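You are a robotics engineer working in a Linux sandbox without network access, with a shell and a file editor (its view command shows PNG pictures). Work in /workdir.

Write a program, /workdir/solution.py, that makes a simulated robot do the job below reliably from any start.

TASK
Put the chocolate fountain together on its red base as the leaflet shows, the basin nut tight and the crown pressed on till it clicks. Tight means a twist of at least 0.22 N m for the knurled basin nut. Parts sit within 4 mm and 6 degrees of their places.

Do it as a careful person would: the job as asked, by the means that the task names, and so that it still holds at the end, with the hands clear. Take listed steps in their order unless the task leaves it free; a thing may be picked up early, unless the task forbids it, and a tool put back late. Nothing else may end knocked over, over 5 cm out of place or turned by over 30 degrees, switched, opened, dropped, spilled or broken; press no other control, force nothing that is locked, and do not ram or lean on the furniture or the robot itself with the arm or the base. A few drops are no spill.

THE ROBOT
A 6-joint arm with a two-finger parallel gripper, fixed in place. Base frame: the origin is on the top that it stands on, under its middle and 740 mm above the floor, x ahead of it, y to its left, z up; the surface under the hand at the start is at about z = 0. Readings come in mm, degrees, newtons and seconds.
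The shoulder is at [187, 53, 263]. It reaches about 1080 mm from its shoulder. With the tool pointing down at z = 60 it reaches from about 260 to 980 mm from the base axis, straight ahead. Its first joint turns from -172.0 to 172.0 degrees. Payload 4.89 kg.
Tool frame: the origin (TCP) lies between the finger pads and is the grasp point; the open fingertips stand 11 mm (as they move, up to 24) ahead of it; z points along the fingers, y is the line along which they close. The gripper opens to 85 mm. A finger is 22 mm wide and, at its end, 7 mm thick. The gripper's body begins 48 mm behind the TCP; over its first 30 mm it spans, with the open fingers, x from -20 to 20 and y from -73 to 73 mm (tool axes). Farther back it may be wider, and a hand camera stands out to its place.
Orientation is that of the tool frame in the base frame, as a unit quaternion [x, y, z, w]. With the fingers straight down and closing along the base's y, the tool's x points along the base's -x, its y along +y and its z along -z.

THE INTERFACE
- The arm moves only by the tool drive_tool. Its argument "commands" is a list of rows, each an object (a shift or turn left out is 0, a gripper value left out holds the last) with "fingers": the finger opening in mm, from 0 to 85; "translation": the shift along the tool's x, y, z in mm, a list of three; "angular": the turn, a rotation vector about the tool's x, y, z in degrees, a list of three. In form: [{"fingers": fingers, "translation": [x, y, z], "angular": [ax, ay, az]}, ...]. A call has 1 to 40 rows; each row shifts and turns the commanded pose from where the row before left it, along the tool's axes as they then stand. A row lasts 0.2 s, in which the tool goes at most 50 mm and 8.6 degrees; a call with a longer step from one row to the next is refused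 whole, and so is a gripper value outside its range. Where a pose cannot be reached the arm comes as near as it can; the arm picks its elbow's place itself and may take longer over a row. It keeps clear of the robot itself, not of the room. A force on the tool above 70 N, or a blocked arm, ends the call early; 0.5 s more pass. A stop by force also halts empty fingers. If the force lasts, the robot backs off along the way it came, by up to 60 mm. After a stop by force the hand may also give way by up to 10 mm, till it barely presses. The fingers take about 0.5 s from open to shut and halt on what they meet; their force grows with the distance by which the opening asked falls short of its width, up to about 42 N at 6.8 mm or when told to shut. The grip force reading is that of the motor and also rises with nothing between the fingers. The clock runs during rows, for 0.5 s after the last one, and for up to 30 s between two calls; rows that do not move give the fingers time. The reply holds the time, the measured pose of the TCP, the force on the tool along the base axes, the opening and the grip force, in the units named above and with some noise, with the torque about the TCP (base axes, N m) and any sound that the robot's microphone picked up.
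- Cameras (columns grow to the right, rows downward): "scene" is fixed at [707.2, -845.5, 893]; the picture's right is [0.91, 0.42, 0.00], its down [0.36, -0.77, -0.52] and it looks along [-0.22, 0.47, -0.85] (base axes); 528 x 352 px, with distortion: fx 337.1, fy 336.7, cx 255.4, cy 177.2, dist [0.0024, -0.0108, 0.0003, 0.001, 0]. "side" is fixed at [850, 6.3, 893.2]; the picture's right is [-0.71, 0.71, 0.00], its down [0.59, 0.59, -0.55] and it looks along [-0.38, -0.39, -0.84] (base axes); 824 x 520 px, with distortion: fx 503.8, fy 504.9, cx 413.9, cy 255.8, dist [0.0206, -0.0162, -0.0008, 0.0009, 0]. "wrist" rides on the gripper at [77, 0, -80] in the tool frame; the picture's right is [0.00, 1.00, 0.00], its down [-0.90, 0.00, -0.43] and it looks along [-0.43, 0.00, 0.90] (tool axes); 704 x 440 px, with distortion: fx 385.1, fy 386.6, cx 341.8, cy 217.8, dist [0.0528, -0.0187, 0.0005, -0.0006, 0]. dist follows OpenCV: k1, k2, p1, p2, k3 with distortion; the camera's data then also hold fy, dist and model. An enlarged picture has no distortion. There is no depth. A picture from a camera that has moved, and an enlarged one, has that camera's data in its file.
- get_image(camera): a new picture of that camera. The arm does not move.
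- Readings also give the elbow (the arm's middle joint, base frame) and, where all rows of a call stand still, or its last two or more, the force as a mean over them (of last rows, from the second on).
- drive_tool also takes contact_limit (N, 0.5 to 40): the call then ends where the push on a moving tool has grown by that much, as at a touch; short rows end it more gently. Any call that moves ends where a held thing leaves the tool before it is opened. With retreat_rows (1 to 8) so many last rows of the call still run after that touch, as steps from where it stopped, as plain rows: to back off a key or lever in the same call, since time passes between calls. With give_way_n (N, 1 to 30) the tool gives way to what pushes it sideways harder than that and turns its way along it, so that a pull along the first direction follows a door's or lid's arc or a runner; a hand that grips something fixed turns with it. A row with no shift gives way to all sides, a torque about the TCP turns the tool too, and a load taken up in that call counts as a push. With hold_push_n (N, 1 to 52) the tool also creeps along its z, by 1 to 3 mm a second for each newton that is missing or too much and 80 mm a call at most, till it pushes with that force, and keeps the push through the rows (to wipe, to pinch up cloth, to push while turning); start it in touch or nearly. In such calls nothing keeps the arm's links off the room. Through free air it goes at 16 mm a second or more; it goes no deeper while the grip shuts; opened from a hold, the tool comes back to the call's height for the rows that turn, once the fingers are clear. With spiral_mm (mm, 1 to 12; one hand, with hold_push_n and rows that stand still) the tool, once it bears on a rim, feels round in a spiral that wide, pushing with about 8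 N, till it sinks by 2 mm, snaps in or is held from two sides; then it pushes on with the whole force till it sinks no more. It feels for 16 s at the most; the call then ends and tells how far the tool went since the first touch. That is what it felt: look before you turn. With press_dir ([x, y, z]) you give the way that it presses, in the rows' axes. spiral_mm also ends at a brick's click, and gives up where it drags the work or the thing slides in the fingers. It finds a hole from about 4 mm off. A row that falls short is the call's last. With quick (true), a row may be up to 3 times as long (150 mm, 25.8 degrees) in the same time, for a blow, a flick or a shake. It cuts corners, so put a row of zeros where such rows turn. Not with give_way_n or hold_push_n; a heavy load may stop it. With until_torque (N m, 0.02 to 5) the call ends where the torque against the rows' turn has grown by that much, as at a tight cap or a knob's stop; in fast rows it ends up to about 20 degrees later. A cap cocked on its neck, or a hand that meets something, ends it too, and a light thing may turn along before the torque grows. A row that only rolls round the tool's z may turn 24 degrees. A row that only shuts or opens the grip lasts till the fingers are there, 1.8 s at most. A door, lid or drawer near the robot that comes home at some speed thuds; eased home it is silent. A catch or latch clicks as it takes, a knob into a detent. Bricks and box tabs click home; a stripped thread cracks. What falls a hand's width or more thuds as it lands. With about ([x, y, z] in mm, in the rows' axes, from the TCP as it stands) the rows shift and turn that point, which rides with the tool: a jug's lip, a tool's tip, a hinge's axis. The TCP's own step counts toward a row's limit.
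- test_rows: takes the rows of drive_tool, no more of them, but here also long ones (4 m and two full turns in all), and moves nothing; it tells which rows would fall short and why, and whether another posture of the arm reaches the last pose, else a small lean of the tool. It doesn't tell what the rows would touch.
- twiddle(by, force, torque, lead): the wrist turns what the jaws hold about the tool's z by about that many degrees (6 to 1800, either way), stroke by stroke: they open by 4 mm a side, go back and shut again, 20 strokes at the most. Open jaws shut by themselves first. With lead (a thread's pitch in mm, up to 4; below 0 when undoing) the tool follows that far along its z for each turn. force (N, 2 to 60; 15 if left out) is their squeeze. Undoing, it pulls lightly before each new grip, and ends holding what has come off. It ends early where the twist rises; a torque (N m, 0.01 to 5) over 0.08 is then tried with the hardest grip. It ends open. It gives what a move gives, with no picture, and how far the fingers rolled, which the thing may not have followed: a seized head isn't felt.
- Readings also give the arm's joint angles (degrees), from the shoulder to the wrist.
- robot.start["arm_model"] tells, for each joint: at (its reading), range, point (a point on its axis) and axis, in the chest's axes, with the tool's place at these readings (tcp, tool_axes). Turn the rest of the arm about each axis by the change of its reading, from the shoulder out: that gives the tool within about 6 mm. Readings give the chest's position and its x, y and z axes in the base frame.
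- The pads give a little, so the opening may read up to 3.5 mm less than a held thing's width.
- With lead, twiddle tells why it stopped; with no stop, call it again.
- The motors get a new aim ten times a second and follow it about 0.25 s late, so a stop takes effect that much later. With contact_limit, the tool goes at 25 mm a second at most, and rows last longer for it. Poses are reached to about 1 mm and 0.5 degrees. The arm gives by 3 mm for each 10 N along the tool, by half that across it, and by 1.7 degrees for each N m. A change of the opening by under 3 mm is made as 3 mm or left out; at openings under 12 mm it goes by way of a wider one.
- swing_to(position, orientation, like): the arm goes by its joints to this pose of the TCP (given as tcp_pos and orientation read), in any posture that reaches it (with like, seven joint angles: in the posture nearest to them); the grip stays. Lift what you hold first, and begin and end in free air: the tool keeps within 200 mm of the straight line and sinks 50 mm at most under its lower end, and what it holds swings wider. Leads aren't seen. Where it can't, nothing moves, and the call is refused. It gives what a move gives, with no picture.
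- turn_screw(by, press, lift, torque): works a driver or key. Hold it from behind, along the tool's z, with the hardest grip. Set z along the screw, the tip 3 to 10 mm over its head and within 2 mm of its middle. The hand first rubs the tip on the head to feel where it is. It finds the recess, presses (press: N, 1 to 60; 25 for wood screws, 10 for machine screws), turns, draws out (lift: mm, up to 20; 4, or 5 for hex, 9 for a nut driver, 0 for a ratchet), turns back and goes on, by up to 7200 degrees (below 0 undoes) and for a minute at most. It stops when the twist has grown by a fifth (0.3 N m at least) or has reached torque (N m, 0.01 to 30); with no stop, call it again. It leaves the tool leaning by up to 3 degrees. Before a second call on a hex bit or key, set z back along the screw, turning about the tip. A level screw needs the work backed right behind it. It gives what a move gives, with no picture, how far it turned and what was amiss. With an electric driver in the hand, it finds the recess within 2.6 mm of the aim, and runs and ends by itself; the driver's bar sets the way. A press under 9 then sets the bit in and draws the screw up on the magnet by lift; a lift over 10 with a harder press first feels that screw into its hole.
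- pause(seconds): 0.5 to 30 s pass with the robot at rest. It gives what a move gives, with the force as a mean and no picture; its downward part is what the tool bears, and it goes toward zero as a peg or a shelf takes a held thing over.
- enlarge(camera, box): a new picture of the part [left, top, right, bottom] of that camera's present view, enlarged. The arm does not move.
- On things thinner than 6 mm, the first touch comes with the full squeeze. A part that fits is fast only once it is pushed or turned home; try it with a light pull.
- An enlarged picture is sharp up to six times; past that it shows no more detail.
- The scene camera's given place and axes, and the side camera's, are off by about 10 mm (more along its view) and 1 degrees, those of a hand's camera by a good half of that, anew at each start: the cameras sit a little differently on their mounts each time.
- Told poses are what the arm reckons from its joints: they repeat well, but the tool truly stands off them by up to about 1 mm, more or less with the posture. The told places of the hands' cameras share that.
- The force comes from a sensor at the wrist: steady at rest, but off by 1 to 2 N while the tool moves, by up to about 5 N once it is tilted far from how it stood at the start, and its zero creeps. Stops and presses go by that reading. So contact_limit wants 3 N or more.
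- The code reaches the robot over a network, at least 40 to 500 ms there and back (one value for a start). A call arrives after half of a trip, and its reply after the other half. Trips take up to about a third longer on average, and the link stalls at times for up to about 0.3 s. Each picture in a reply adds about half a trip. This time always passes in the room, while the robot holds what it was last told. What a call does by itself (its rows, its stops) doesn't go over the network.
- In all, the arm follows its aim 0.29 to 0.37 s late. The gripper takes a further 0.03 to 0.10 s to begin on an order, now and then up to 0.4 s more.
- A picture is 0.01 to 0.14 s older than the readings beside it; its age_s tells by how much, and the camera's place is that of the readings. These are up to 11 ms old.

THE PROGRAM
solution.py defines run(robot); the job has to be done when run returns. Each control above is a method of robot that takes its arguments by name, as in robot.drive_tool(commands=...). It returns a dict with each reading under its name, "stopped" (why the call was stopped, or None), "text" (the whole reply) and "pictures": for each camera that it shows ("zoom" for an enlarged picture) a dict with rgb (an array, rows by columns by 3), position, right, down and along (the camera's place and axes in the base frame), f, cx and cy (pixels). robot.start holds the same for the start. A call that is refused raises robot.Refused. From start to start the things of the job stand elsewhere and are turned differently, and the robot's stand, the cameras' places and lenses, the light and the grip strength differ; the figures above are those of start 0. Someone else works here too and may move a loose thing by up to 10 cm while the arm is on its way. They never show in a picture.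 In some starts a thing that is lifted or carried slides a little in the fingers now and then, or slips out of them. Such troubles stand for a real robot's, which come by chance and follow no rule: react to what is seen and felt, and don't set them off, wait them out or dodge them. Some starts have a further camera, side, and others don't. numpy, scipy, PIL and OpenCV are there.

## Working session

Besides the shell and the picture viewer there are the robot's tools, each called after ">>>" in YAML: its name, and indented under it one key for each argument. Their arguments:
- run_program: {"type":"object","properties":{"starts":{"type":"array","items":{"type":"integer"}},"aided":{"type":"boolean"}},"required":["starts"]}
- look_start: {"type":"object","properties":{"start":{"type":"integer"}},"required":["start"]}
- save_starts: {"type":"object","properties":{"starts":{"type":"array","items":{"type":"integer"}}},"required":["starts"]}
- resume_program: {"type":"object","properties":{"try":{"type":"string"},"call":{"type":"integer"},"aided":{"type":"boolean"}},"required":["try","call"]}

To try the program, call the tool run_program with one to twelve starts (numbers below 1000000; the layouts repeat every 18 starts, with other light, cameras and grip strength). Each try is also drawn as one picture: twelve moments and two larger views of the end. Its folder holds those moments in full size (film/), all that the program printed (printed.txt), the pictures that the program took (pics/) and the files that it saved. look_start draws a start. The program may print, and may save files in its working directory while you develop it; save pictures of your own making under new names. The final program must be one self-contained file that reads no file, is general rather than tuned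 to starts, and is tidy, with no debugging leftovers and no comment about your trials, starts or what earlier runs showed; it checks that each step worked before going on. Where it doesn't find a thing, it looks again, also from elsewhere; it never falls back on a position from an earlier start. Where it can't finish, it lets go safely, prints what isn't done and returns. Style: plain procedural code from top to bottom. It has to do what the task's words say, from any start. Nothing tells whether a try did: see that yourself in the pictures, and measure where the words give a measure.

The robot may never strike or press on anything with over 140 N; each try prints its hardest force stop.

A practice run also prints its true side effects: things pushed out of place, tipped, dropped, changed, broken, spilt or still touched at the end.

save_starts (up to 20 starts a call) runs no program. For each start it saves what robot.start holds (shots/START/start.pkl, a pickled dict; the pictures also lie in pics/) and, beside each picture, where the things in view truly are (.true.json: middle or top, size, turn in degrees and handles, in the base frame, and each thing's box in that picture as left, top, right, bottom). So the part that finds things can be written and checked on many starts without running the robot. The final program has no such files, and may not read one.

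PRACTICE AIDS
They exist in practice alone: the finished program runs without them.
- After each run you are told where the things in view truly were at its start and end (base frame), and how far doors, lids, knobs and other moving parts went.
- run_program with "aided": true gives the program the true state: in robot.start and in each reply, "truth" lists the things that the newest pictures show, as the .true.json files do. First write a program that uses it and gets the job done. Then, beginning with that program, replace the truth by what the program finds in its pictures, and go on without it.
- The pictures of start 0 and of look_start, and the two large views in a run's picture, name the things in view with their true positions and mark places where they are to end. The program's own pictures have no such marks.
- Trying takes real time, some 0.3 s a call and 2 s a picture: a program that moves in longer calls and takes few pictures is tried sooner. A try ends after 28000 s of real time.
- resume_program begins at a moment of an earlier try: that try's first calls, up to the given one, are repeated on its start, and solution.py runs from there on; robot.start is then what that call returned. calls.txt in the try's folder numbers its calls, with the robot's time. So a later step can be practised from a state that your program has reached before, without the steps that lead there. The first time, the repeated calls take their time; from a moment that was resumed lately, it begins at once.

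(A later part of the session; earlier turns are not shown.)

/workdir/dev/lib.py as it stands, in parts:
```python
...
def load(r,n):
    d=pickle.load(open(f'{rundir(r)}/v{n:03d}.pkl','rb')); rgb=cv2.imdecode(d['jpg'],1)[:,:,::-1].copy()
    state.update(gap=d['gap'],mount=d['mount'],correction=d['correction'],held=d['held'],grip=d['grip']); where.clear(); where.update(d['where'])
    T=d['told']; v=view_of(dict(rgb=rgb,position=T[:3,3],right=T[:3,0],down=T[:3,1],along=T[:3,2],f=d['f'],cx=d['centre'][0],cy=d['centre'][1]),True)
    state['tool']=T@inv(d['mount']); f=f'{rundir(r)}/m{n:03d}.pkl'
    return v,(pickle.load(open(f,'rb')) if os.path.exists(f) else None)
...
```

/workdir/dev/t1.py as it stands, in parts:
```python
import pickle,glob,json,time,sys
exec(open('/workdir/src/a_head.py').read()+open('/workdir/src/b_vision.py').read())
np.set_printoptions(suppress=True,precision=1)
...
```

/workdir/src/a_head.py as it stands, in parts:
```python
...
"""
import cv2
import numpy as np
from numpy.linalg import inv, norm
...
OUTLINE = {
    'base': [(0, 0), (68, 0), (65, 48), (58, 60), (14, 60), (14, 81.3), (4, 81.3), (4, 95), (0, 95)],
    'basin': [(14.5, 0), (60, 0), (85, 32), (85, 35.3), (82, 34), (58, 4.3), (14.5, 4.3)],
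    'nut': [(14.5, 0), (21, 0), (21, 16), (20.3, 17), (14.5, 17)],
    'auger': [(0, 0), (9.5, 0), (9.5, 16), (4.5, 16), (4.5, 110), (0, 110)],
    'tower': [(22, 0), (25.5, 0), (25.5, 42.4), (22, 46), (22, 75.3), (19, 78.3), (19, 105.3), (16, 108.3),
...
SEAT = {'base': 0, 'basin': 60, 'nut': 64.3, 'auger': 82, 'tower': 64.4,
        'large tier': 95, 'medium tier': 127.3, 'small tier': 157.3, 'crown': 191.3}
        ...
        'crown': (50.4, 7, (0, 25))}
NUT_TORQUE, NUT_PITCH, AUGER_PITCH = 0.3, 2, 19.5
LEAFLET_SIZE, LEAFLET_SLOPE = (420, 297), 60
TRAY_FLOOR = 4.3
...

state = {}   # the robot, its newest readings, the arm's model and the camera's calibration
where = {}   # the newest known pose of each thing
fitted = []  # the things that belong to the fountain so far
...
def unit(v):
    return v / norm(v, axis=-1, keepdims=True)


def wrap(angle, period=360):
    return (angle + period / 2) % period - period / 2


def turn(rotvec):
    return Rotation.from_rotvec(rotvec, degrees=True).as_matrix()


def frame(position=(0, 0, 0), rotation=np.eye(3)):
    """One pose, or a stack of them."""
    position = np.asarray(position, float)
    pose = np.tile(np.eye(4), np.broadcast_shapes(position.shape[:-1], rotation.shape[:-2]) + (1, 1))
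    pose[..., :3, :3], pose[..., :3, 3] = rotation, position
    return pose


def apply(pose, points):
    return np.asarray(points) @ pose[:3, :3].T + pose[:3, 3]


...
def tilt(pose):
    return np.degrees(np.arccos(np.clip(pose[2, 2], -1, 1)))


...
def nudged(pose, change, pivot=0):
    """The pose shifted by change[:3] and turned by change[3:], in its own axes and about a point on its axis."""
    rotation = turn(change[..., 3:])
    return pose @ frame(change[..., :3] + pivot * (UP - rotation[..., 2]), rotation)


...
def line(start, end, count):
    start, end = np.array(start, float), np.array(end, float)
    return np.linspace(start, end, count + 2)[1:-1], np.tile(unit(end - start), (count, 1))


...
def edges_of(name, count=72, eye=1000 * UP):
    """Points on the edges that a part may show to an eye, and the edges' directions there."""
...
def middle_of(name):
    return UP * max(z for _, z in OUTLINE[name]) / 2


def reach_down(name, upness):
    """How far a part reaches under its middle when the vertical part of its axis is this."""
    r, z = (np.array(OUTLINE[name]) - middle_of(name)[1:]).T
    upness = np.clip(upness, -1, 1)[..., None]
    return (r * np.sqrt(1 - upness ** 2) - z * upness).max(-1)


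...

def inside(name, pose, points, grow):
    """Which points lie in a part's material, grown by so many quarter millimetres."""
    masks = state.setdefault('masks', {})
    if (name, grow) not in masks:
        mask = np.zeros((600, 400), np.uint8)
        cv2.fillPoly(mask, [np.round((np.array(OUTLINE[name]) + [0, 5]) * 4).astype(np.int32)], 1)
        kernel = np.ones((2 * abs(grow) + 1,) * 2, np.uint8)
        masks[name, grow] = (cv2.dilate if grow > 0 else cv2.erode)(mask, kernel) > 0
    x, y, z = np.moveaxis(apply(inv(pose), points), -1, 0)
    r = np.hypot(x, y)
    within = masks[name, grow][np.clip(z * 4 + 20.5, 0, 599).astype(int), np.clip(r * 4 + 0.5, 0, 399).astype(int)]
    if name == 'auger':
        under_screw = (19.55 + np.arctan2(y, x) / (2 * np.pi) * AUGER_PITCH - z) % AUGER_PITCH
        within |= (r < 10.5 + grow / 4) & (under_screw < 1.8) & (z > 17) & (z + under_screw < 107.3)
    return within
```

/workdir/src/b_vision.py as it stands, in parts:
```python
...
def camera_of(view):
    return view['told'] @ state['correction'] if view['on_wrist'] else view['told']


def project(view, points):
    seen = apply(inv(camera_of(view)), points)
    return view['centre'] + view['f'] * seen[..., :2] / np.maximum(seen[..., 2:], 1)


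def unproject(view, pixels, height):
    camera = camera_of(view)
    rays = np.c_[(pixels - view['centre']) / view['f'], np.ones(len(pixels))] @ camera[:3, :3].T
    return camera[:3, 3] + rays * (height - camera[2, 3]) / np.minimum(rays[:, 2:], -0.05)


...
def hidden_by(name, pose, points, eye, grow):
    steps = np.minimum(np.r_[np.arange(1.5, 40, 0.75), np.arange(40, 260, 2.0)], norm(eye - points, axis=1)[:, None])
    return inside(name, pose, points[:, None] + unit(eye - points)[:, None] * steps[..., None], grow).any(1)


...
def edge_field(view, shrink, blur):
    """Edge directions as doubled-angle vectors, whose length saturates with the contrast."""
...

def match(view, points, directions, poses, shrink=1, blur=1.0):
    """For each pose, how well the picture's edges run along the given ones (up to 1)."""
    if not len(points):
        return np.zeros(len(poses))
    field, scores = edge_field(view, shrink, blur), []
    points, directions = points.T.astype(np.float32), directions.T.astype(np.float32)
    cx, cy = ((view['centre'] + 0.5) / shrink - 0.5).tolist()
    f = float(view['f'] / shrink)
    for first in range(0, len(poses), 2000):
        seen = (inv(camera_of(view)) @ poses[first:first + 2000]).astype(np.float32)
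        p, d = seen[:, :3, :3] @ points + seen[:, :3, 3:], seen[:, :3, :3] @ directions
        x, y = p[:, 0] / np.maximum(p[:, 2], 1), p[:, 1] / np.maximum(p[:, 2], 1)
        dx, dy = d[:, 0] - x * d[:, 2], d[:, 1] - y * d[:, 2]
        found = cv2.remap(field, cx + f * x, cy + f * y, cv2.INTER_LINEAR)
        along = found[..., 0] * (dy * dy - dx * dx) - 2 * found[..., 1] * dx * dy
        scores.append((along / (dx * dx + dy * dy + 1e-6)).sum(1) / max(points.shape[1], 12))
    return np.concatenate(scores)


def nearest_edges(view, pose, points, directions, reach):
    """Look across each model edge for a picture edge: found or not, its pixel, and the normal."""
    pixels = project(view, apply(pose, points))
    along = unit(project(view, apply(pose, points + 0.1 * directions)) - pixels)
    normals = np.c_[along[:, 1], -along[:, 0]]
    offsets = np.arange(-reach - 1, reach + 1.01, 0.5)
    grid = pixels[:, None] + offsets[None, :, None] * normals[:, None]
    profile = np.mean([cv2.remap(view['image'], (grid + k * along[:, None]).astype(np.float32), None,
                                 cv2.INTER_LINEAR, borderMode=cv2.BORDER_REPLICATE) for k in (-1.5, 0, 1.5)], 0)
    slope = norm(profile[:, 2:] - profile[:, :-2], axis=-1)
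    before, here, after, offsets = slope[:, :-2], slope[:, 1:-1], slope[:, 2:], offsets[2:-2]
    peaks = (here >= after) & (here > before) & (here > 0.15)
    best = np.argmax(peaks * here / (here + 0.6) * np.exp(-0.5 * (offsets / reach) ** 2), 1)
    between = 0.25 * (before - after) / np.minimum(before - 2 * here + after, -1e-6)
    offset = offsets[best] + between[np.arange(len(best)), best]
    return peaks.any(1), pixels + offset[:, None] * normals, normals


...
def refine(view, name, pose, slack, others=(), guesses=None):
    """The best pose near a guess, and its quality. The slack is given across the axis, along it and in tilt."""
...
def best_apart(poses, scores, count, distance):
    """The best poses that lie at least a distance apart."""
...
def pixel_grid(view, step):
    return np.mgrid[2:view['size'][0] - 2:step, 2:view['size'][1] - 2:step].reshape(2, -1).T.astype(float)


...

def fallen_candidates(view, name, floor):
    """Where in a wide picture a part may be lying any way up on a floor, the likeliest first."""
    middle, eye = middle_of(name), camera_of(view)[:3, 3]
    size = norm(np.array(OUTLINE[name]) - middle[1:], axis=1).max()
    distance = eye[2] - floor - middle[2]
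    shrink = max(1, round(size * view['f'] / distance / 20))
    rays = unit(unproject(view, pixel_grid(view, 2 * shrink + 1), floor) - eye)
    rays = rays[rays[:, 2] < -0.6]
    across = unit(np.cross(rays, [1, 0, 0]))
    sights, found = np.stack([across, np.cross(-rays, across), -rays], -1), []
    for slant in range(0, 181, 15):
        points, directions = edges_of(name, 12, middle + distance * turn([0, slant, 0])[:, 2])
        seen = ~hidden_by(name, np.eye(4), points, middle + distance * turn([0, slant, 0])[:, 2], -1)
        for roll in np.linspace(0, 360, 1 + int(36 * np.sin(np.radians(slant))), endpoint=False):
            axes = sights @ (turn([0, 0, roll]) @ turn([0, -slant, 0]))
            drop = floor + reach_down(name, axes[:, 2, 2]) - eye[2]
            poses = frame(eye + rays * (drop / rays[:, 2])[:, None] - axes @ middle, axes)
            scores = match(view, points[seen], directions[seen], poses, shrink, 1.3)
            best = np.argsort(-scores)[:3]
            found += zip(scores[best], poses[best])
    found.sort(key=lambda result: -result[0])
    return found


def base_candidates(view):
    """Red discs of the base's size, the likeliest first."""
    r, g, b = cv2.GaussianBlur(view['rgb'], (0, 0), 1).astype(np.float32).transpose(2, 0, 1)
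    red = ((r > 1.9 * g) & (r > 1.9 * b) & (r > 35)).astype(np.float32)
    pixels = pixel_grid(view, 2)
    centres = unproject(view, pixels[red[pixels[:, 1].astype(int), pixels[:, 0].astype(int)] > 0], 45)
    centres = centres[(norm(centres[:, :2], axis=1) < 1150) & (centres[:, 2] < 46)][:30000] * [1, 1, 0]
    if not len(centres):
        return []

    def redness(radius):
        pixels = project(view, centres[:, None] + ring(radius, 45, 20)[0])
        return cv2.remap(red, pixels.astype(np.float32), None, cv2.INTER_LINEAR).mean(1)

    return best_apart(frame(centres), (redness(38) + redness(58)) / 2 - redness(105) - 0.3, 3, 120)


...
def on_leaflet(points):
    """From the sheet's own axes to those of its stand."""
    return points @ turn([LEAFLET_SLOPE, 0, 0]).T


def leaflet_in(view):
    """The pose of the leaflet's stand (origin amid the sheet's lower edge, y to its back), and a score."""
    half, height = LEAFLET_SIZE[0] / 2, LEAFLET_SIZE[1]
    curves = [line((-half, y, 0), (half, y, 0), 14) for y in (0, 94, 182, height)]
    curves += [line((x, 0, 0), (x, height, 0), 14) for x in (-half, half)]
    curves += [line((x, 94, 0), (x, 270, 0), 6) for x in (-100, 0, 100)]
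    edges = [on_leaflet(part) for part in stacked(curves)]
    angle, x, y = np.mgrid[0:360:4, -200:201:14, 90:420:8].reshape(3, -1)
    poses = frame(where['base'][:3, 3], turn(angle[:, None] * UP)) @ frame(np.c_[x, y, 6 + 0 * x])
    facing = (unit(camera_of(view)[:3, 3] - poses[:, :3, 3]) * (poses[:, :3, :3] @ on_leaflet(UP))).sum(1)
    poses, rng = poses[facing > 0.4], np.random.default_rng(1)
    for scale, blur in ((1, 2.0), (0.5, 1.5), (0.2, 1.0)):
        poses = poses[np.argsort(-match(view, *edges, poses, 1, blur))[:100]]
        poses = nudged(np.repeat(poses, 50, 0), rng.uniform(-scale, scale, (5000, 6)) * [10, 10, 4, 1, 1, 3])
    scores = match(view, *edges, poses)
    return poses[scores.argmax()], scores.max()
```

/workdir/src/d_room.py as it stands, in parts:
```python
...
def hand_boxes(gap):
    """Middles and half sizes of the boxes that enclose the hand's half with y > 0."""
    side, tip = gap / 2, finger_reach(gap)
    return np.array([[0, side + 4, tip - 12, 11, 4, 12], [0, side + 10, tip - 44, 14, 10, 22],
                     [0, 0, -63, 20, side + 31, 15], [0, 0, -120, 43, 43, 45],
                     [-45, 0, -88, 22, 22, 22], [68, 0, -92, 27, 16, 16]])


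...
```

```bash
cd /workdir; python3 - <<'E'
p='src/b_vision.py'; s=open(p).read()
a=s.index('def match('); b=s.index('def nearest_edges')
s=s[:a]+'''def drawn(view, points, directions, poses):
    """The edges as the picture would show them, batch by batch of poses: columns, rows and directions."""
    points, directions = points.T.astype(np.float32), directions.T.astype(np.float32)
    (cx, cy), f = view['centre'].tolist(), float(view['f'])
    for first in range(0, len(poses), 2000):
        seen = (inv(camera_of(view)) @ poses[first:first + 2000]).astype(np.float32)
        p, d = seen[:, :3, :3] @ points + seen[:, :3, 3:], seen[:, :3, :3] @ directions
        x, y = p[:, 0] / np.maximum(p[:, 2], 1), p[:, 1] / np.maximum(p[:, 2], 1)
        yield cx + f * x, cy + f * y, d[:, 0] - x * d[:, 2], d[:, 1] - y * d[:, 2]


def match(view, points, directions, poses, shrink=1, blur=1.0):
    """For each pose, how well the picture's edges run along the given ones (up to 1)."""
    if len(points) < 12:
        return np.zeros(len(poses))
    field, scores = edge_field(view, shrink, blur), []
    for u, v, du, dv in drawn(view, points, directions, poses):
        found = cv2.remap(field, (u + 0.5) / shrink - 0.5, (v + 0.5) / shrink - 0.5, cv2.INTER_LINEAR)
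        along = found[..., 0] * (dv * dv - du * du) - 2 * found[..., 1] * du * dv
        scores.append((along / (du * du + dv * dv + 1e-6)).mean(1))
    return np.concatenate(scores)


def edge_distances(view):
    """For twelve directions, each pixel's distance from the nearest edge that runs that way."""
    if 'distances' not in view:
        gx, gy = cv2.Scharr(view['image'], -1, 1, 0) * 12, cv2.Scharr(view['image'], -1, 0, 1) * 12
        edges = cv2.Canny(gx.astype(np.int16), gy.astype(np.int16), 25, 50, L2gradient=True) > 0
        angle = np.degrees(np.arctan2(2 * (gx * gy).sum(2), (gx * gx - gy * gy).sum(2))) / 2 + 90
        blanks = [~edges | (abs(wrap(angle - way, 180)) > 17) for way in range(0, 180, 15)]
        distances = [cv2.distanceTransform(blank.astype(np.uint8), cv2.DIST_L2, 3) for blank in blanks]
        view['distances'] = np.pad(np.minimum(distances, 99), ((0, 0), (1, 1), (1, 1)), constant_values=99)
    return view['distances']


def nearness(view, points, directions, poses, tolerance):
    """For each pose, the share of the given edges that have a like edge within so many pixels."""
    distances, scores = edge_distances(view), []
    for u, v, du, dv in drawn(view, points, directions, poses):
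        way = (np.arctan2(dv, du) * (12 / np.pi) + 12.5).astype(int) % 12
        at = np.ravel_multi_index((way, (v + 1.5).astype(int), (u + 1.5).astype(int)), distances.shape, mode='clip')
        scores.append(np.exp(-0.5 / tolerance ** 2 * distances.ravel()[at] ** 2).mean(1))
    return np.concatenate(scores)


'''+s[b:]
a=s.index('def fallen_candidates'); b=s.index('def base_candidates')
s=s[:a]+'''def spread_edges(name, eye, count):
    """So many edge points, spread evenly over what an eye sees of a part."""
    points, directions = edges_of(name, 72, eye)
    sight = unit(eye - middle_of(name))
    seen = ~hidden_by(name, np.eye(4), points, eye, -1) & (norm(np.cross(directions, sight), axis=1) > 0.4)
    flat, chosen, gaps = np.cross(points[seen], sight), [0], np.inf
    while len(chosen) < count:
        gaps = np.minimum(gaps, norm(flat - flat[chosen[-1]], axis=1))
        chosen.append(gaps.argmax())
    return points[seen][chosen], directions[seen][chosen]


def unsteadiness(name, poses):
    """A handicap for attitudes in which a part could lie only if something props it up."""
    slant = np.arccos(np.clip(poses[:, 2, 2], -1, 1))
    heights = reach_down(name, np.cos(slant + np.radians([[0], [-30], [-15], [15], [30]])))
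    return np.minimum(0.01 * (heights[0] - heights.min(0)), 0.12)


def fallen_candidates(view, name):
    """Where in a wide picture a part may lie any way up, on the table or on the fountain, the likeliest first."""
    middle, eye, rng = middle_of(name), camera_of(view)[:3, 3], np.random.default_rng(1)
    size = norm(np.array(OUTLINE[name]) - middle[1:], axis=1).max()
    tolerance = max(2, round(size * view['f'] / eye[2] / 14))
    pixels = pixel_grid(view, int(1.5 * tolerance))
    spots = [unproject(view, pixels, TRAY_FLOOR)]
    for floor in np.arange(SEAT['nut'], fountain_top(), 25):
        level = unproject(view, pixels, floor)
        spots.append(level[norm(level[:, :2] - where['base'][:2, 3], axis=1) < 95])
    spots = np.vstack(spots)
    spots = spots[unit(spots - eye)[:, 2] < -0.6]
    rays = unit(spots - eye)
    across = unit(np.cross(rays, [1, 0, 0]))
    sights, found, scores = np.stack([across, np.cross(-rays, across), -rays], -1), [], []
    for slant, spin in product(range(0, 181, 15), range(0, 360, 90) if name == 'auger' else [0]):
        slanted, poses = turn([0, -slant, 0]) @ turn([0, 0, spin]), []
        edges = spread_edges(name, middle + eye[2] * slanted[2], 32)
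        for roll in np.linspace(0, 360, 1 + int(44 * np.sin(np.radians(slant))), endpoint=False):
            axes = sights @ (turn([0, 0, roll]) @ slanted)
            middles = spots + rays * (reach_down(name, axes[:, 2, 2]) / rays[:, 2])[:, None]
            tried = frame(middles - axes @ middle, axes)
            poses.extend(tried[np.argsort(-nearness(view, *edges, tried, tolerance))[:10]])
        poses = np.array(poses)
        poses = poses[np.argsort(unsteadiness(name, poses) - nearness(view, *edges, poses, tolerance))[:24]]
        edges = spread_edges(name, middle + eye[2] * slanted[2], 90)
        for scale, pixels_off in ((1, tolerance / 2), (0.5, 1.2), (0.25, 1.2)):
            changes = rng.uniform(-scale, scale, (400, 6)) * np.r_[[size / 12] * 3, 7, 7, 45 * (name == 'auger')]
            tried = nudged(poses[:, None], changes, middle[2])
            score = nearness(view, *edges, tried.reshape(-1, 4, 4), pixels_off).reshape(len(poses), -1)
            poses = tried[np.arange(len(poses)), score.argmax(1)]
        found.extend(poses)
        scores.extend(score.max(1) - unsteadiness(name, poses))
    return best_apart(np.array(found), np.array(scores), 12, 12)


'''+s[b:]
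open(p,'w').write(s)

p='src/a_head.py'; s=open(p).read()
s=s.replace('import cv2\n','from collections import namedtuple\nfrom itertools import product\n\nimport cv2\n')
s=s.replace('''NUT_TORQUE, NUT_PITCH''','''# Holds for a fallen part: width, radius and height of the point between the pads, slope of the closing line.
HOLDS = {'basin': [(4, 77, 25, -37)], 'nut': [(42, 0, 8.5, 0)], 'auger': [(20.5, 0, 70, 0)], 'tower': [(44, 0, 66, 0)],
         'large tier': [(51, 0, 25, 0), (3, 56, 3.5, 60)], 'medium tier': [(45, 0, 25, 0), (3, 44.5, 4, 50)],
         'small tier': [(39, 0, 25, 0), (3, 34.5, 5, 25)], 'crown': [(51, 0, 19, 0), (38, 0, 5, 0)]}
NUT_TORQUE, NUT_PITCH''')
s=s.replace('''state = {} ''','''# A way to do something: tool poses to pass, the fingers' opening meanwhile, and how much speaks against it.
Option = namedtuple('Option', 'poses gap handicap')

state = {} ''')
s=s.replace('''def inside(name''','''def lowest(name, pose):
    return apply(pose, middle_of(name))[2] - reach_down(name, pose[2, 2])


def fountain_top():
    return max(where[name][2, 3] + 2 * middle_of(name)[2] for name in fitted)


def inside(name''')
open(p,'w').write(s)
E
cat > dev/t8.py <<'E'
exec(open('/workdir/dev/lib.py').read())
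TR={'tower':[482,-754,27],'nut':[397,-585,25],'auger':[643,-437,11],'large tier':[456,-57,21],'medium tier':[529,-200,19],'small tier':[543,-73,19],'crown':[423,-216,15]}
for name,ns in (('tower',(53,56,59)),('nut',(53,56,59,62)),('auger',(62,64,67)),('large tier',(69,73)),('medium tier',(69,73)),('small tier',(69,73)),('crown',(69,))):
  for n in ns:
    v,m=load(18,n); fitted[:]=['base','basin']; t=time.time(); F=fallen_candidates(v,name); t=time.time()-t
    R=[refine(v,name,p,(3,3,4),[(k,where[k]) for k in fitted]) for p,s in F]
    print(name,n,'t',round(t,1),' '.join(f"{'*' if norm(apply(T,middle_of(name))-TR[name])<9 else ''}{s:.2f}/{q:.2f}/{tilt(T):.0f}" for (p,s),(T,q) in zip(F,R)),flush=True)
E
timeout 570 python3 dev/t8.py
```

```text
tower 53 t 3.7 *0.70/0.81/95 0.45/0.00/87 0.44/0.43/8 0.44/0.48/93 0.42/0.00/88 0.41/0.00/92 0.40/0.00/87 0.40/0.43/7 0.39/0.38/93 0.39/0.29/95 0.39/0.37/88 0.38/0.45/85
tower 56 t 2.2 *0.62/0.70/96 0.46/0.53/94 0.40/0.32/111 0.40/0.28/91 0.39/0.28/100 0.37/0.36/107 0.36/0.34/97 0.35/0.36/94 0.35/0.31/92 0.33/0.31/113 0.33/0.34/93 0.32/0.44/93
tower 59 t 2.0 *0.72/0.88/96 0.41/0.44/95 0.41/0.61/91 0.36/0.48/83 0.36/0.26/97 0.36/0.37/88 0.35/0.34/97 0.35/0.28/94 0.34/0.32/95 0.33/0.38/93 0.33/0.74/110 0.32/0.33/94
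nut 53 t 15.0 0.88/0.00/92 0.88/0.00/84 0.81/0.91/95 *0.79/0.86/90 0.78/0.00/95 *0.78/0.81/89 0.78/0.89/82 0.77/0.00/95 0.75/0.00/95 0.72/0.00/93 0.70/0.00/88 0.69/0.00/98
nut 56 t 14.1 *0.83/0.80/92 *0.82/0.86/86 0.77/0.00/103 0.76/0.00/78 0.73/0.90/105 0.72/0.00/104 0.71/0.80/75 0.62/0.23/131 0.61/0.56/77 0.59/0.47/107 0.59/0.45/100 0.58/0.55/102
nut 59 t 11.4 0.80/0.00/89 0.79/0.00/90 *0.78/0.79/90 0.76/0.73/106 *0.75/0.79/90 0.73/0.00/91 0.73/0.00/88 0.72/0.73/69 0.70/0.67/85 0.68/0.79/93 0.64/0.00/84 0.63/0.76/74
nut 62 t 15.1 0.88/0.00/84 0.88/0.00/95 *0.86/0.97/90 *0.83/0.94/89 0.77/0.00/95 0.74/0.00/82 0.74/0.00/88 0.74/0.00/88 0.74/0.00/96 0.73/0.45/72 0.73/0.00/99 0.69/0.00/102
auger 62 t 17.8 0.81/0.00/129 *0.75/0.89/95 0.73/0.90/153 0.68/0.79/91 0.66/0.86/156 0.63/0.72/88 0.61/0.67/152 *0.59/0.87/94 *0.58/0.68/95 *0.58/0.90/95 0.57/0.42/137 0.56/0.00/50
auger 64 t 14.4 *0.82/0.91/93 0.71/0.92/159 0.69/0.55/154 0.67/0.77/92 *0.64/0.91/93 0.62/0.77/85 *0.62/0.89/92 0.61/0.48/169 *0.52/0.72/93 0.49/0.57/140 0.49/0.67/17 0.48/0.72/93
auger 67 t 9.7 0.74/0.81/141 *0.72/0.80/92 0.70/0.22/138 0.69/0.00/136 0.66/0.75/91 0.63/0.43/140 0.62/0.52/149 0.58/0.67/151 0.57/0.75/90 *0.56/0.81/92 0.51/0.75/32 *0.48/0.66/90
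large tier 69 t 4.0 *0.82/0.70/174 0.75/0.81/101 0.74/0.76/101 0.73/0.77/70 0.73/0.76/71 0.72/0.50/5 0.71/0.75/120 0.71/0.76/101 0.71/0.77/118 0.70/0.77/116 0.70/0.82/75 0.70/0.83/109
large tier 73 t 3.2 *0.83/0.85/174 0.58/0.47/74 0.56/0.74/71 0.55/0.37/103 0.54/0.54/65 *0.53/0.39/8 0.49/0.66/63 *0.47/0.55/150 0.45/0.65/64 0.44/0.53/87 0.44/0.51/62 0.42/0.27/4
medium tier 69 t 7.9 *0.90/0.94/174 0.77/0.84/69 0.77/0.83/71 0.77/0.81/69 0.75/0.86/83 0.75/0.87/84 0.73/0.84/100 0.73/0.81/60 0.72/0.00/96 0.72/0.80/116 0.72/0.82/100 0.72/0.72/84
medium tier 73 t 4.3 *0.90/0.80/178 0.67/0.60/74 0.66/0.83/117 0.63/0.76/71 0.58/0.70/104 0.57/0.00/105 0.55/0.56/66 0.52/0.55/98 0.51/0.71/71 0.50/0.60/67 0.49/0.33/99 0.47/0.39/30
small tier 69 t 12.4 0.83/0.77/124 *0.81/0.79/179 0.81/0.82/100 0.79/0.60/120 0.79/0.72/120 0.78/0.65/120 0.78/0.76/124 0.76/0.62/118 0.76/0.79/43 0.76/0.88/123 0.74/0.83/101 0.72/0.99/104
small tier 73 t 7.9 *0.82/0.86/180 0.73/0.00/107 0.73/0.00/104 0.66/0.00/107 0.62/0.00/99 0.59/0.65/115 0.54/0.58/115 0.53/0.45/66 0.51/0.38/4 0.50/0.44/61 0.49/0.55/64 0.49/0.44/78
crown 69 t 12.6 *0.89/0.81/3 0.83/0.78/18 0.76/0.75/137 0.70/0.80/120 0.67/0.00/98 0.67/0.00/93 0.64/0.00/75 0.63/0.00/46 *0.63/0.68/136 0.62/0.00/82 0.62/0.00/75 0.62/0.00/94
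```

```bash
cd /workdir; python3 - <<'E'
p='src/b_vision.py'; s=open(p).read()
s=s.replace('''        edges = cv2.Canny(gx.astype(np.int16), gy.astype(np.int16), 25, 50, L2gradient=True) > 0
''','''        edges = cv2.Canny(gx.astype(np.int16), gy.astype(np.int16), 25, 50, L2gradient=True)
        tool, corners = view['told'] @ inv(state['mount']), np.array(list(product((-1, 1), repeat=3)))
        clutter = [apply(tool, (box[:3] + corners * (box[3:] + 2)) * [1, side, 1])
                   for box in hand_boxes(view['gap'])[:2] for side in (-1, 1)]
        for points in clutter + [leaflet_points()]:
            cv2.fillConvexPoly(edges, cv2.convexHull(project(view, points).astype(np.int32)), 0)
''').replace("blanks = [~edges |","blanks = [(edges == 0) |")
s=s.replace('''def leaflet_in(view):''','''def leaflet_points():
    half, height = LEAFLET_SIZE[0] / 2, LEAFLET_SIZE[1]
    return apply(where['leaflet'], on_leaflet(np.mgrid[-half:half:22j, 0:height:16j, 0:1].reshape(3, -1).T))


def leaflet_in(view):''')
s=s.replace("return best_apart(np.array(found), np.array(scores), 12, 12)","return best_apart(np.array(found), np.array(scores), 6, 20)")
open(p,'w').write(s)
E
timeout 570 python3 dev/t8.py
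```

```text
tower 53 t 3.4 *0.70/0.81/95 0.44/0.43/8 0.38/0.39/89 0.37/0.38/98 0.37/0.41/85 0.37/0.33/92
tower 56 t 1.9 *0.62/0.70/96 0.46/0.53/94 0.40/0.32/111 0.40/0.28/91 0.39/0.28/100 0.37/0.36/107
tower 59 t 1.8 *0.72/0.88/96 0.41/0.61/91 0.39/0.34/92 0.36/0.48/83 0.36/0.37/88 0.35/0.36/102
nut 53 t 13.3 0.81/0.91/95 *0.79/0.86/90 0.64/0.55/78 0.64/0.86/88 0.61/0.83/95 0.60/0.49/82
nut 56 t 11.8 *0.83/0.80/92 0.73/0.90/105 0.62/0.23/131 0.59/0.45/100 0.58/0.55/102 0.58/0.48/74
nut 59 t 10.4 *0.81/0.78/90 0.76/0.73/106 0.74/0.76/87 0.69/0.73/80 0.65/0.81/106 0.59/0.74/79
nut 62 t 13.9 *0.86/0.97/90 0.73/0.96/33 0.67/0.58/90 0.66/0.00/69 0.65/0.00/44 0.63/0.55/82
auger 62 t 15.6 *0.75/0.89/95 0.73/0.90/153 0.68/0.79/91 0.62/0.74/86 0.61/0.67/152 *0.57/0.91/96
auger 64 t 13.9 *0.82/0.91/93 0.71/0.92/159 0.69/0.55/154 0.67/0.77/92 0.61/0.48/169 *0.60/0.91/93
auger 67 t 9.1 0.74/0.81/141 *0.72/0.80/92 0.70/0.22/138 0.66/0.75/91 0.62/0.52/149 0.61/0.57/154
large tier 69 t 3.6 *0.82/0.70/174 0.75/0.81/101 0.73/0.77/70 0.71/0.67/122 0.71/0.77/118 0.70/0.56/119
large tier 73 t 3.1 *0.79/0.85/174 0.58/0.47/74 0.56/0.74/71 0.49/0.66/63 0.46/0.69/98 0.45/0.24/2
medium tier 69 t 7.2 *0.90/0.94/174 0.77/0.84/69 0.77/0.83/71 0.75/0.86/83 0.75/0.87/84 0.73/0.84/100
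medium tier 73 t 4.2 *0.90/0.80/178 0.67/0.60/74 0.61/0.71/72 0.55/0.56/66 0.52/0.55/98 0.47/0.39/129
small tier 69 t 12.1 0.83/0.77/124 *0.81/0.79/179 0.79/0.60/120 0.78/0.86/100 0.78/0.89/59 0.78/0.65/120
small tier 73 t 8.1 *0.82/0.86/180 0.59/0.65/115 0.54/0.58/115 0.53/0.45/66 0.53/0.65/112 0.51/0.38/4
crown 69 t 12.2 *0.89/0.81/3 0.65/0.64/92 0.63/0.74/60 0.62/0.00/75 0.62/0.60/71 0.62/0.60/73
```

```bash
cd /workdir && wc -l src/*.py dev/*.py && cat dev/build.sh && cat src/a_head.py
```

```text
   218 src/a_head.py
   332 src/b_vision.py
    84 src/c_arm.py
   103 src/d_room.py
   140 src/e_find.py
   293 src/f_job.py
   127 dev/core.py
    26 dev/e1.py
    29 dev/e2.py
    24 dev/e3.py
    44 dev/e4.py
    29 dev/e5.py
    32 dev/e6.py
    43 dev/e7.py
    23 dev/g1.py
    23 dev/g2.py
    51 dev/g3.py
    25 dev/g4.py
    25 dev/g5.py
    39 dev/geo.py
    52 dev/hooks.py
    52 dev/kin.py
    22 dev/lib.py
    56 dev/lib0.py
    11 dev/mkres.py
     9 dev/mont.py
    54 dev/mot.py
     9 dev/ov.py
     7 dev/p2i.py
    19 dev/reg.py
     7 dev/res0.py
    24 dev/summ.py
    17 dev/t1.py
    15 dev/t2.py
     7 dev/t3.py
     7 dev/t4.py
    15 dev/t5.py
     7 dev/t6.py
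    73 dev/t7.py
     7 dev/t8.py
     7 dev/x1.py
    48 dev/x2.py
  2235 total
#!/bin/bash
# build.sh [final | extra files...]
cd /workdir
if [ "$1" = final ]; then cat src/[a-z]_*.py > solution.py; else cat src/[a-z]_*.py dev/hooks.py "$@" > solution.py; fi
python3 -c "import ast;ast.parse(open('solution.py').read())" && wc -l solution.py
"""Assemble the chocolate fountain: basin, nut, auger, tower, three tiers, crown.

Every part is a body of revolution. Its round edges are matched in wrist pictures to find it
on the table, in the fingers and on the fountain. Lengths are in mm, angles in degrees, and
poses are 4 x 4 matrices. A part's frame has its origin in the middle of its foot, z up.
"""
from collections import namedtuple
from itertools import product

import cv2
import numpy as np
from numpy.linalg import inv, norm
from scipy.optimize import least_squares
from scipy.spatial.transform import Rotation

ORDER = ['basin', 'nut', 'auger', 'tower', 'large tier', 'medium tier', 'small tier', 'crown']
TIERS = ORDER[4:7]

# Half sections as (radius, height).
OUTLINE = {
    'base': [(0, 0), (68, 0), (65, 48), (58, 60), (14, 60), (14, 81.3), (4, 81.3), (4, 95), (0, 95)],
    'basin': [(14.5, 0), (60, 0), (85, 32), (85, 35.3), (82, 34), (58, 4.3), (14.5, 4.3)],
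    'nut': [(14.5, 0), (21, 0), (21, 16), (20.3, 17), (14.5, 17)],
    'auger': [(0, 0), (9.5, 0), (9.5, 16), (4.5, 16), (4.5, 110), (0, 110)],
    'tower': [(22, 0), (25.5, 0), (25.5, 42.4), (22, 46), (22, 75.3), (19, 78.3), (19, 105.3), (16, 108.3),
              (16, 134), (15, 135), (11.4, 135), (11.4, 40), (22, 20)],
    'large tier': [(22.5, 30), (25.5, 30), (25.5, 18), (62, 2), (62, 0), (59, 0), (22.5, 14)],
    'medium tier': [(19.5, 30), (22.5, 30), (22.5, 18), (50, 2), (50, 0), (47, 0), (19.5, 14)],
    'small tier': [(16.5, 30), (19.5, 30), (19.5, 18), (32.8, 11.4), (38, 0), (35, 0), (16.5, 14)],
    'crown': [(16.3, 0), (19, 0), (19, 10), (26, 21), (24, 21), (17, 11), (12, 11), (12, 8), (16.3, 8)],
}
# The round edges that show well in a picture, as (radius, height).
RINGS = {
    'base': [(58, 60), (14, 81.3)],
    'basin': [(14.5, 4.3), (58, 4.3), (85, 35.3)],
    'nut': [(14.5, 17), (20.3, 17)],
    'auger': [(4.4, 110), (9.5, 16), (9.5, 0.3)],
    'tower': [(11.4, 135), (15, 135), (25.5, 42.4), (22, 75.3), (19, 105.3)],
    'large tier': [(22.5, 30), (25.5, 30), (61.9, 2)],
    'medium tier': [(19.5, 30), (22.5, 30), (49.9, 2)],
    'small tier': [(16.5, 30), (19.5, 30), (32.8, 11.4)],
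    'crown': [(11.95, 11), (17, 11), (23.95, 21), (26, 21)],
}
# Further edges that show from the side or from below.
LOWER_RINGS = {
    'base': [],
    'basin': [(14.5, 0), (60, 0)],
    'nut': [(14.5, 0), (20.7, 0)],
    'auger': [],
    'tower': [(22, 0), (25.5, 0), (22, 46), (19, 78.3), (16, 108.3)],
    'large tier': [(22.5, 14), (59.8, 0), (62, 0)],
    'medium tier': [(19.5, 14), (47.8, 0), (50, 0)],
    'small tier': [(16.5, 14), (35.7, 0), (38, 0)],
    'crown': [(12, 8), (16.3, 0), (19, 0)],
}
# Height of each part's foot over the foot of the base, once it is home.
SEAT = {'base': 0, 'basin': 60, 'nut': 64.3, 'auger': 82, 'tower': 64.4,
        'large tier': 95, 'medium tier': 127.3, 'small tier': 157.3, 'crown': 191.3}
# Where the nut and the crown rest before they are made fast.
REST = {'nut': 77.5, 'crown': 192.3}
# Width between the pads, height of the fingers' lowest corner over the part's foot, and leans of the tool.
GRIP = {'basin': (4, None, (37, -37)), 'nut': (42, 4, (0,)), 'auger': (20.5, 74, (0,)), 'tower': (31.7, 109.5, (0,)),
        'large tier': (51, 17.6, (35,)), 'medium tier': (45, 17.6, (35,)), 'small tier': (39, 17.6, (35,)),
        'crown': (50.4, 7, (0, 25))}
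# Holds for a fallen part: width, radius and height of the point between the pads, slope of the closing line.
HOLDS = {'basin': [(4, 77, 25, -37)], 'nut': [(42, 0, 8.5, 0)], 'auger': [(20.5, 0, 70, 0)], 'tower': [(44, 0, 66, 0)],
         'large tier': [(51, 0, 25, 0), (3, 56, 3.5, 60)], 'medium tier': [(45, 0, 25, 0), (3, 44.5, 4, 50)],
         'small tier': [(39, 0, 25, 0), (3, 34.5, 5, 25)], 'crown': [(51, 0, 19, 0), (38, 0, 5, 0)]}
NUT_TORQUE, NUT_PITCH, AUGER_PITCH = 0.3, 2, 19.5
LEAFLET_SIZE, LEAFLET_SLOPE = (420, 297), 60
TRAY_FLOOR = 4.3
UP = np.array([0., 0., 1.])

# A way to do something: tool poses to pass, the fingers' opening meanwhile, and how much speaks against it.
Option = namedtuple('Option', 'poses gap handicap')

state = {}   # the robot, its newest readings, the arm's model and the camera's calibration
where = {}   # the newest known pose of each thing
fitted = []  # the things that belong to the fountain so far


# ---------------------------------------------------------------- geometry

def unit(v):
    return v / norm(v, axis=-1, keepdims=True)


def wrap(angle, period=360):
    return (angle + period / 2) % period - period / 2


def turn(rotvec):
    return Rotation.from_rotvec(rotvec, degrees=True).as_matrix()


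def frame(position=(0, 0, 0), rotation=np.eye(3)):
    """One pose, or a stack of them."""
    position = np.asarray(position, float)
    pose = np.tile(np.eye(4), np.broadcast_shapes(position.shape[:-1], rotation.shape[:-2]) + (1, 1))
    pose[..., :3, :3], pose[..., :3, 3] = rotation, position
    return pose


def apply(pose, points):
    return np.asarray(points) @ pose[:3, :3].T + pose[:3, 3]


def raised(pose, height):
    return frame([0, 0, height]) @ pose


def tilt(pose):
    return np.degrees(np.arccos(np.clip(pose[2, 2], -1, 1)))


def bearing(v):
    return np.degrees(np.arctan2(v[1], v[0]))


def heading(angle):
    return turn([0, 0, angle])[:, 0]


def apart(a, b):
    return norm(a[:2, 3] - b[:2, 3])


def nudged(pose, change, pivot=0):
    """The pose shifted by change[:3] and turned by change[3:], in its own axes and about a point on its axis."""
    rotation = turn(change[..., 3:])
    return pose @ frame(change[..., :3] + pivot * (UP - rotation[..., 2]), rotation)


def ring(radius, height, count):
    a = np.linspace(0, 2 * np.pi, count, endpoint=False)
    return np.c_[radius * np.cos(a), radius * np.sin(a), height + 0 * a], np.c_[-np.sin(a), np.cos(a), 0 * a]


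def line(start, end, count):
    start, end = np.array(start, float), np.array(end, float)
    return np.linspace(start, end, count + 2)[1:-1], np.tile(unit(end - start), (count, 1))


def flight(count):
    """The outer edge of the auger's screw."""
    a, rise = np.linspace(0, 9 * np.pi, count), AUGER_PITCH / (2 * np.pi)
    return (np.c_[10.5 * np.cos(a), 10.5 * np.sin(a), 19.55 + rise * a],
            unit(np.c_[-10.5 * np.sin(a), 10.5 * np.cos(a), rise + 0 * a]))


def stacked(curves):
    return np.vstack([c[0] for c in curves]), np.vstack([c[1] for c in curves])


def sides_of(name):
    """The straight pieces of a part's half section, as pairs of corners."""
    corners = np.array(OUTLINE[name], float)
    return zip(corners, np.roll(corners, -1, 0))


def edges_of(name, count=72, eye=1000 * UP):
    """Points on the edges that a part may show to an eye, and the edges' directions there."""
    from_aside = unit(eye - middle_of(name))[2] < 0.45
    curves = [ring(r, z, count if r > 10 else count // 3) for r, z in RINGS[name] + LOWER_RINGS[name] * int(from_aside)]
    if name == 'auger':
        curves += [flight(3 * count), line((-5, 0, 107.3), (-10.5, 0, 107.3), count // (12 if from_aside else 3))]
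    for (r0, z0), (r1, z1) in sides_of(name) if from_aside else ():
        cosine = (r0 + (r1 - r0) * (eye[2] - z0) / max(z1 - z0, 1e-3)) / max(norm(eye[:2]), 1e-3)
        if z1 > z0 + 5 and r0 > 0 and abs(cosine) < 1:
            for side in (-1, 1):
                outward = heading(bearing(eye) + side * np.degrees(np.arccos(cosine)))
                curves.append(line(r0 * outward + z0 * UP, r1 * outward + z1 * UP, int((z1 - z0) * count / 100) + 1))
    return stacked(curves)


def middle_of(name):
    return UP * max(z for _, z in OUTLINE[name]) / 2


def reach_down(name, upness):
    """How far a part reaches under its middle when the vertical part of its axis is this."""
    r, z = (np.array(OUTLINE[name]) - middle_of(name)[1:]).T
    upness = np.clip(upness, -1, 1)[..., None]
    return (r * np.sqrt(1 - upness ** 2) - z * upness).max(-1)


def hull_of(name, pose, spacing=16):
    """Points all over a part's surface."""
    section = np.vstack([np.linspace(a, b, int(norm(b - a) / spacing) + 1, endpoint=False) for a, b in sides_of(name)])
    curves = [ring(r, z, 4 + int(6 * r / spacing)) for r, z in section] + [flight(30)] * (name == 'auger')
    return apply(pose, stacked(curves)[0])


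def lowest(name, pose):
    return apply(pose, middle_of(name))[2] - reach_down(name, pose[2, 2])


def fountain_top():
    return max(where[name][2, 3] + 2 * middle_of(name)[2] for name in fitted)


def inside(name, pose, points, grow):
    """Which points lie in a part's material, grown by so many quarter millimetres."""
    masks = state.setdefault('masks', {})
    if (name, grow) not in masks:
        mask = np.zeros((600, 400), np.uint8)
        cv2.fillPoly(mask, [np.round((np.array(OUTLINE[name]) + [0, 5]) * 4).astype(np.int32)], 1)
        kernel = np.ones((2 * abs(grow) + 1,) * 2, np.uint8)
        masks[name, grow] = (cv2.dilate if grow > 0 else cv2.erode)(mask, kernel) > 0
    x, y, z = np.moveaxis(apply(inv(pose), points), -1, 0)
    r = np.hypot(x, y)
    within = masks[name, grow][np.clip(z * 4 + 20.5, 0, 599).astype(int), np.clip(r * 4 + 0.5, 0, 399).astype(int)]
    if name == 'auger':
        under_screw = (19.55 + np.arctan2(y, x) / (2 * np.pi) * AUGER_PITCH - z) % AUGER_PITCH
        within |= (r < 10.5 + grow / 4) & (under_screw < 1.8) & (z > 17) & (z + under_screw < 107.3)
    return within
```

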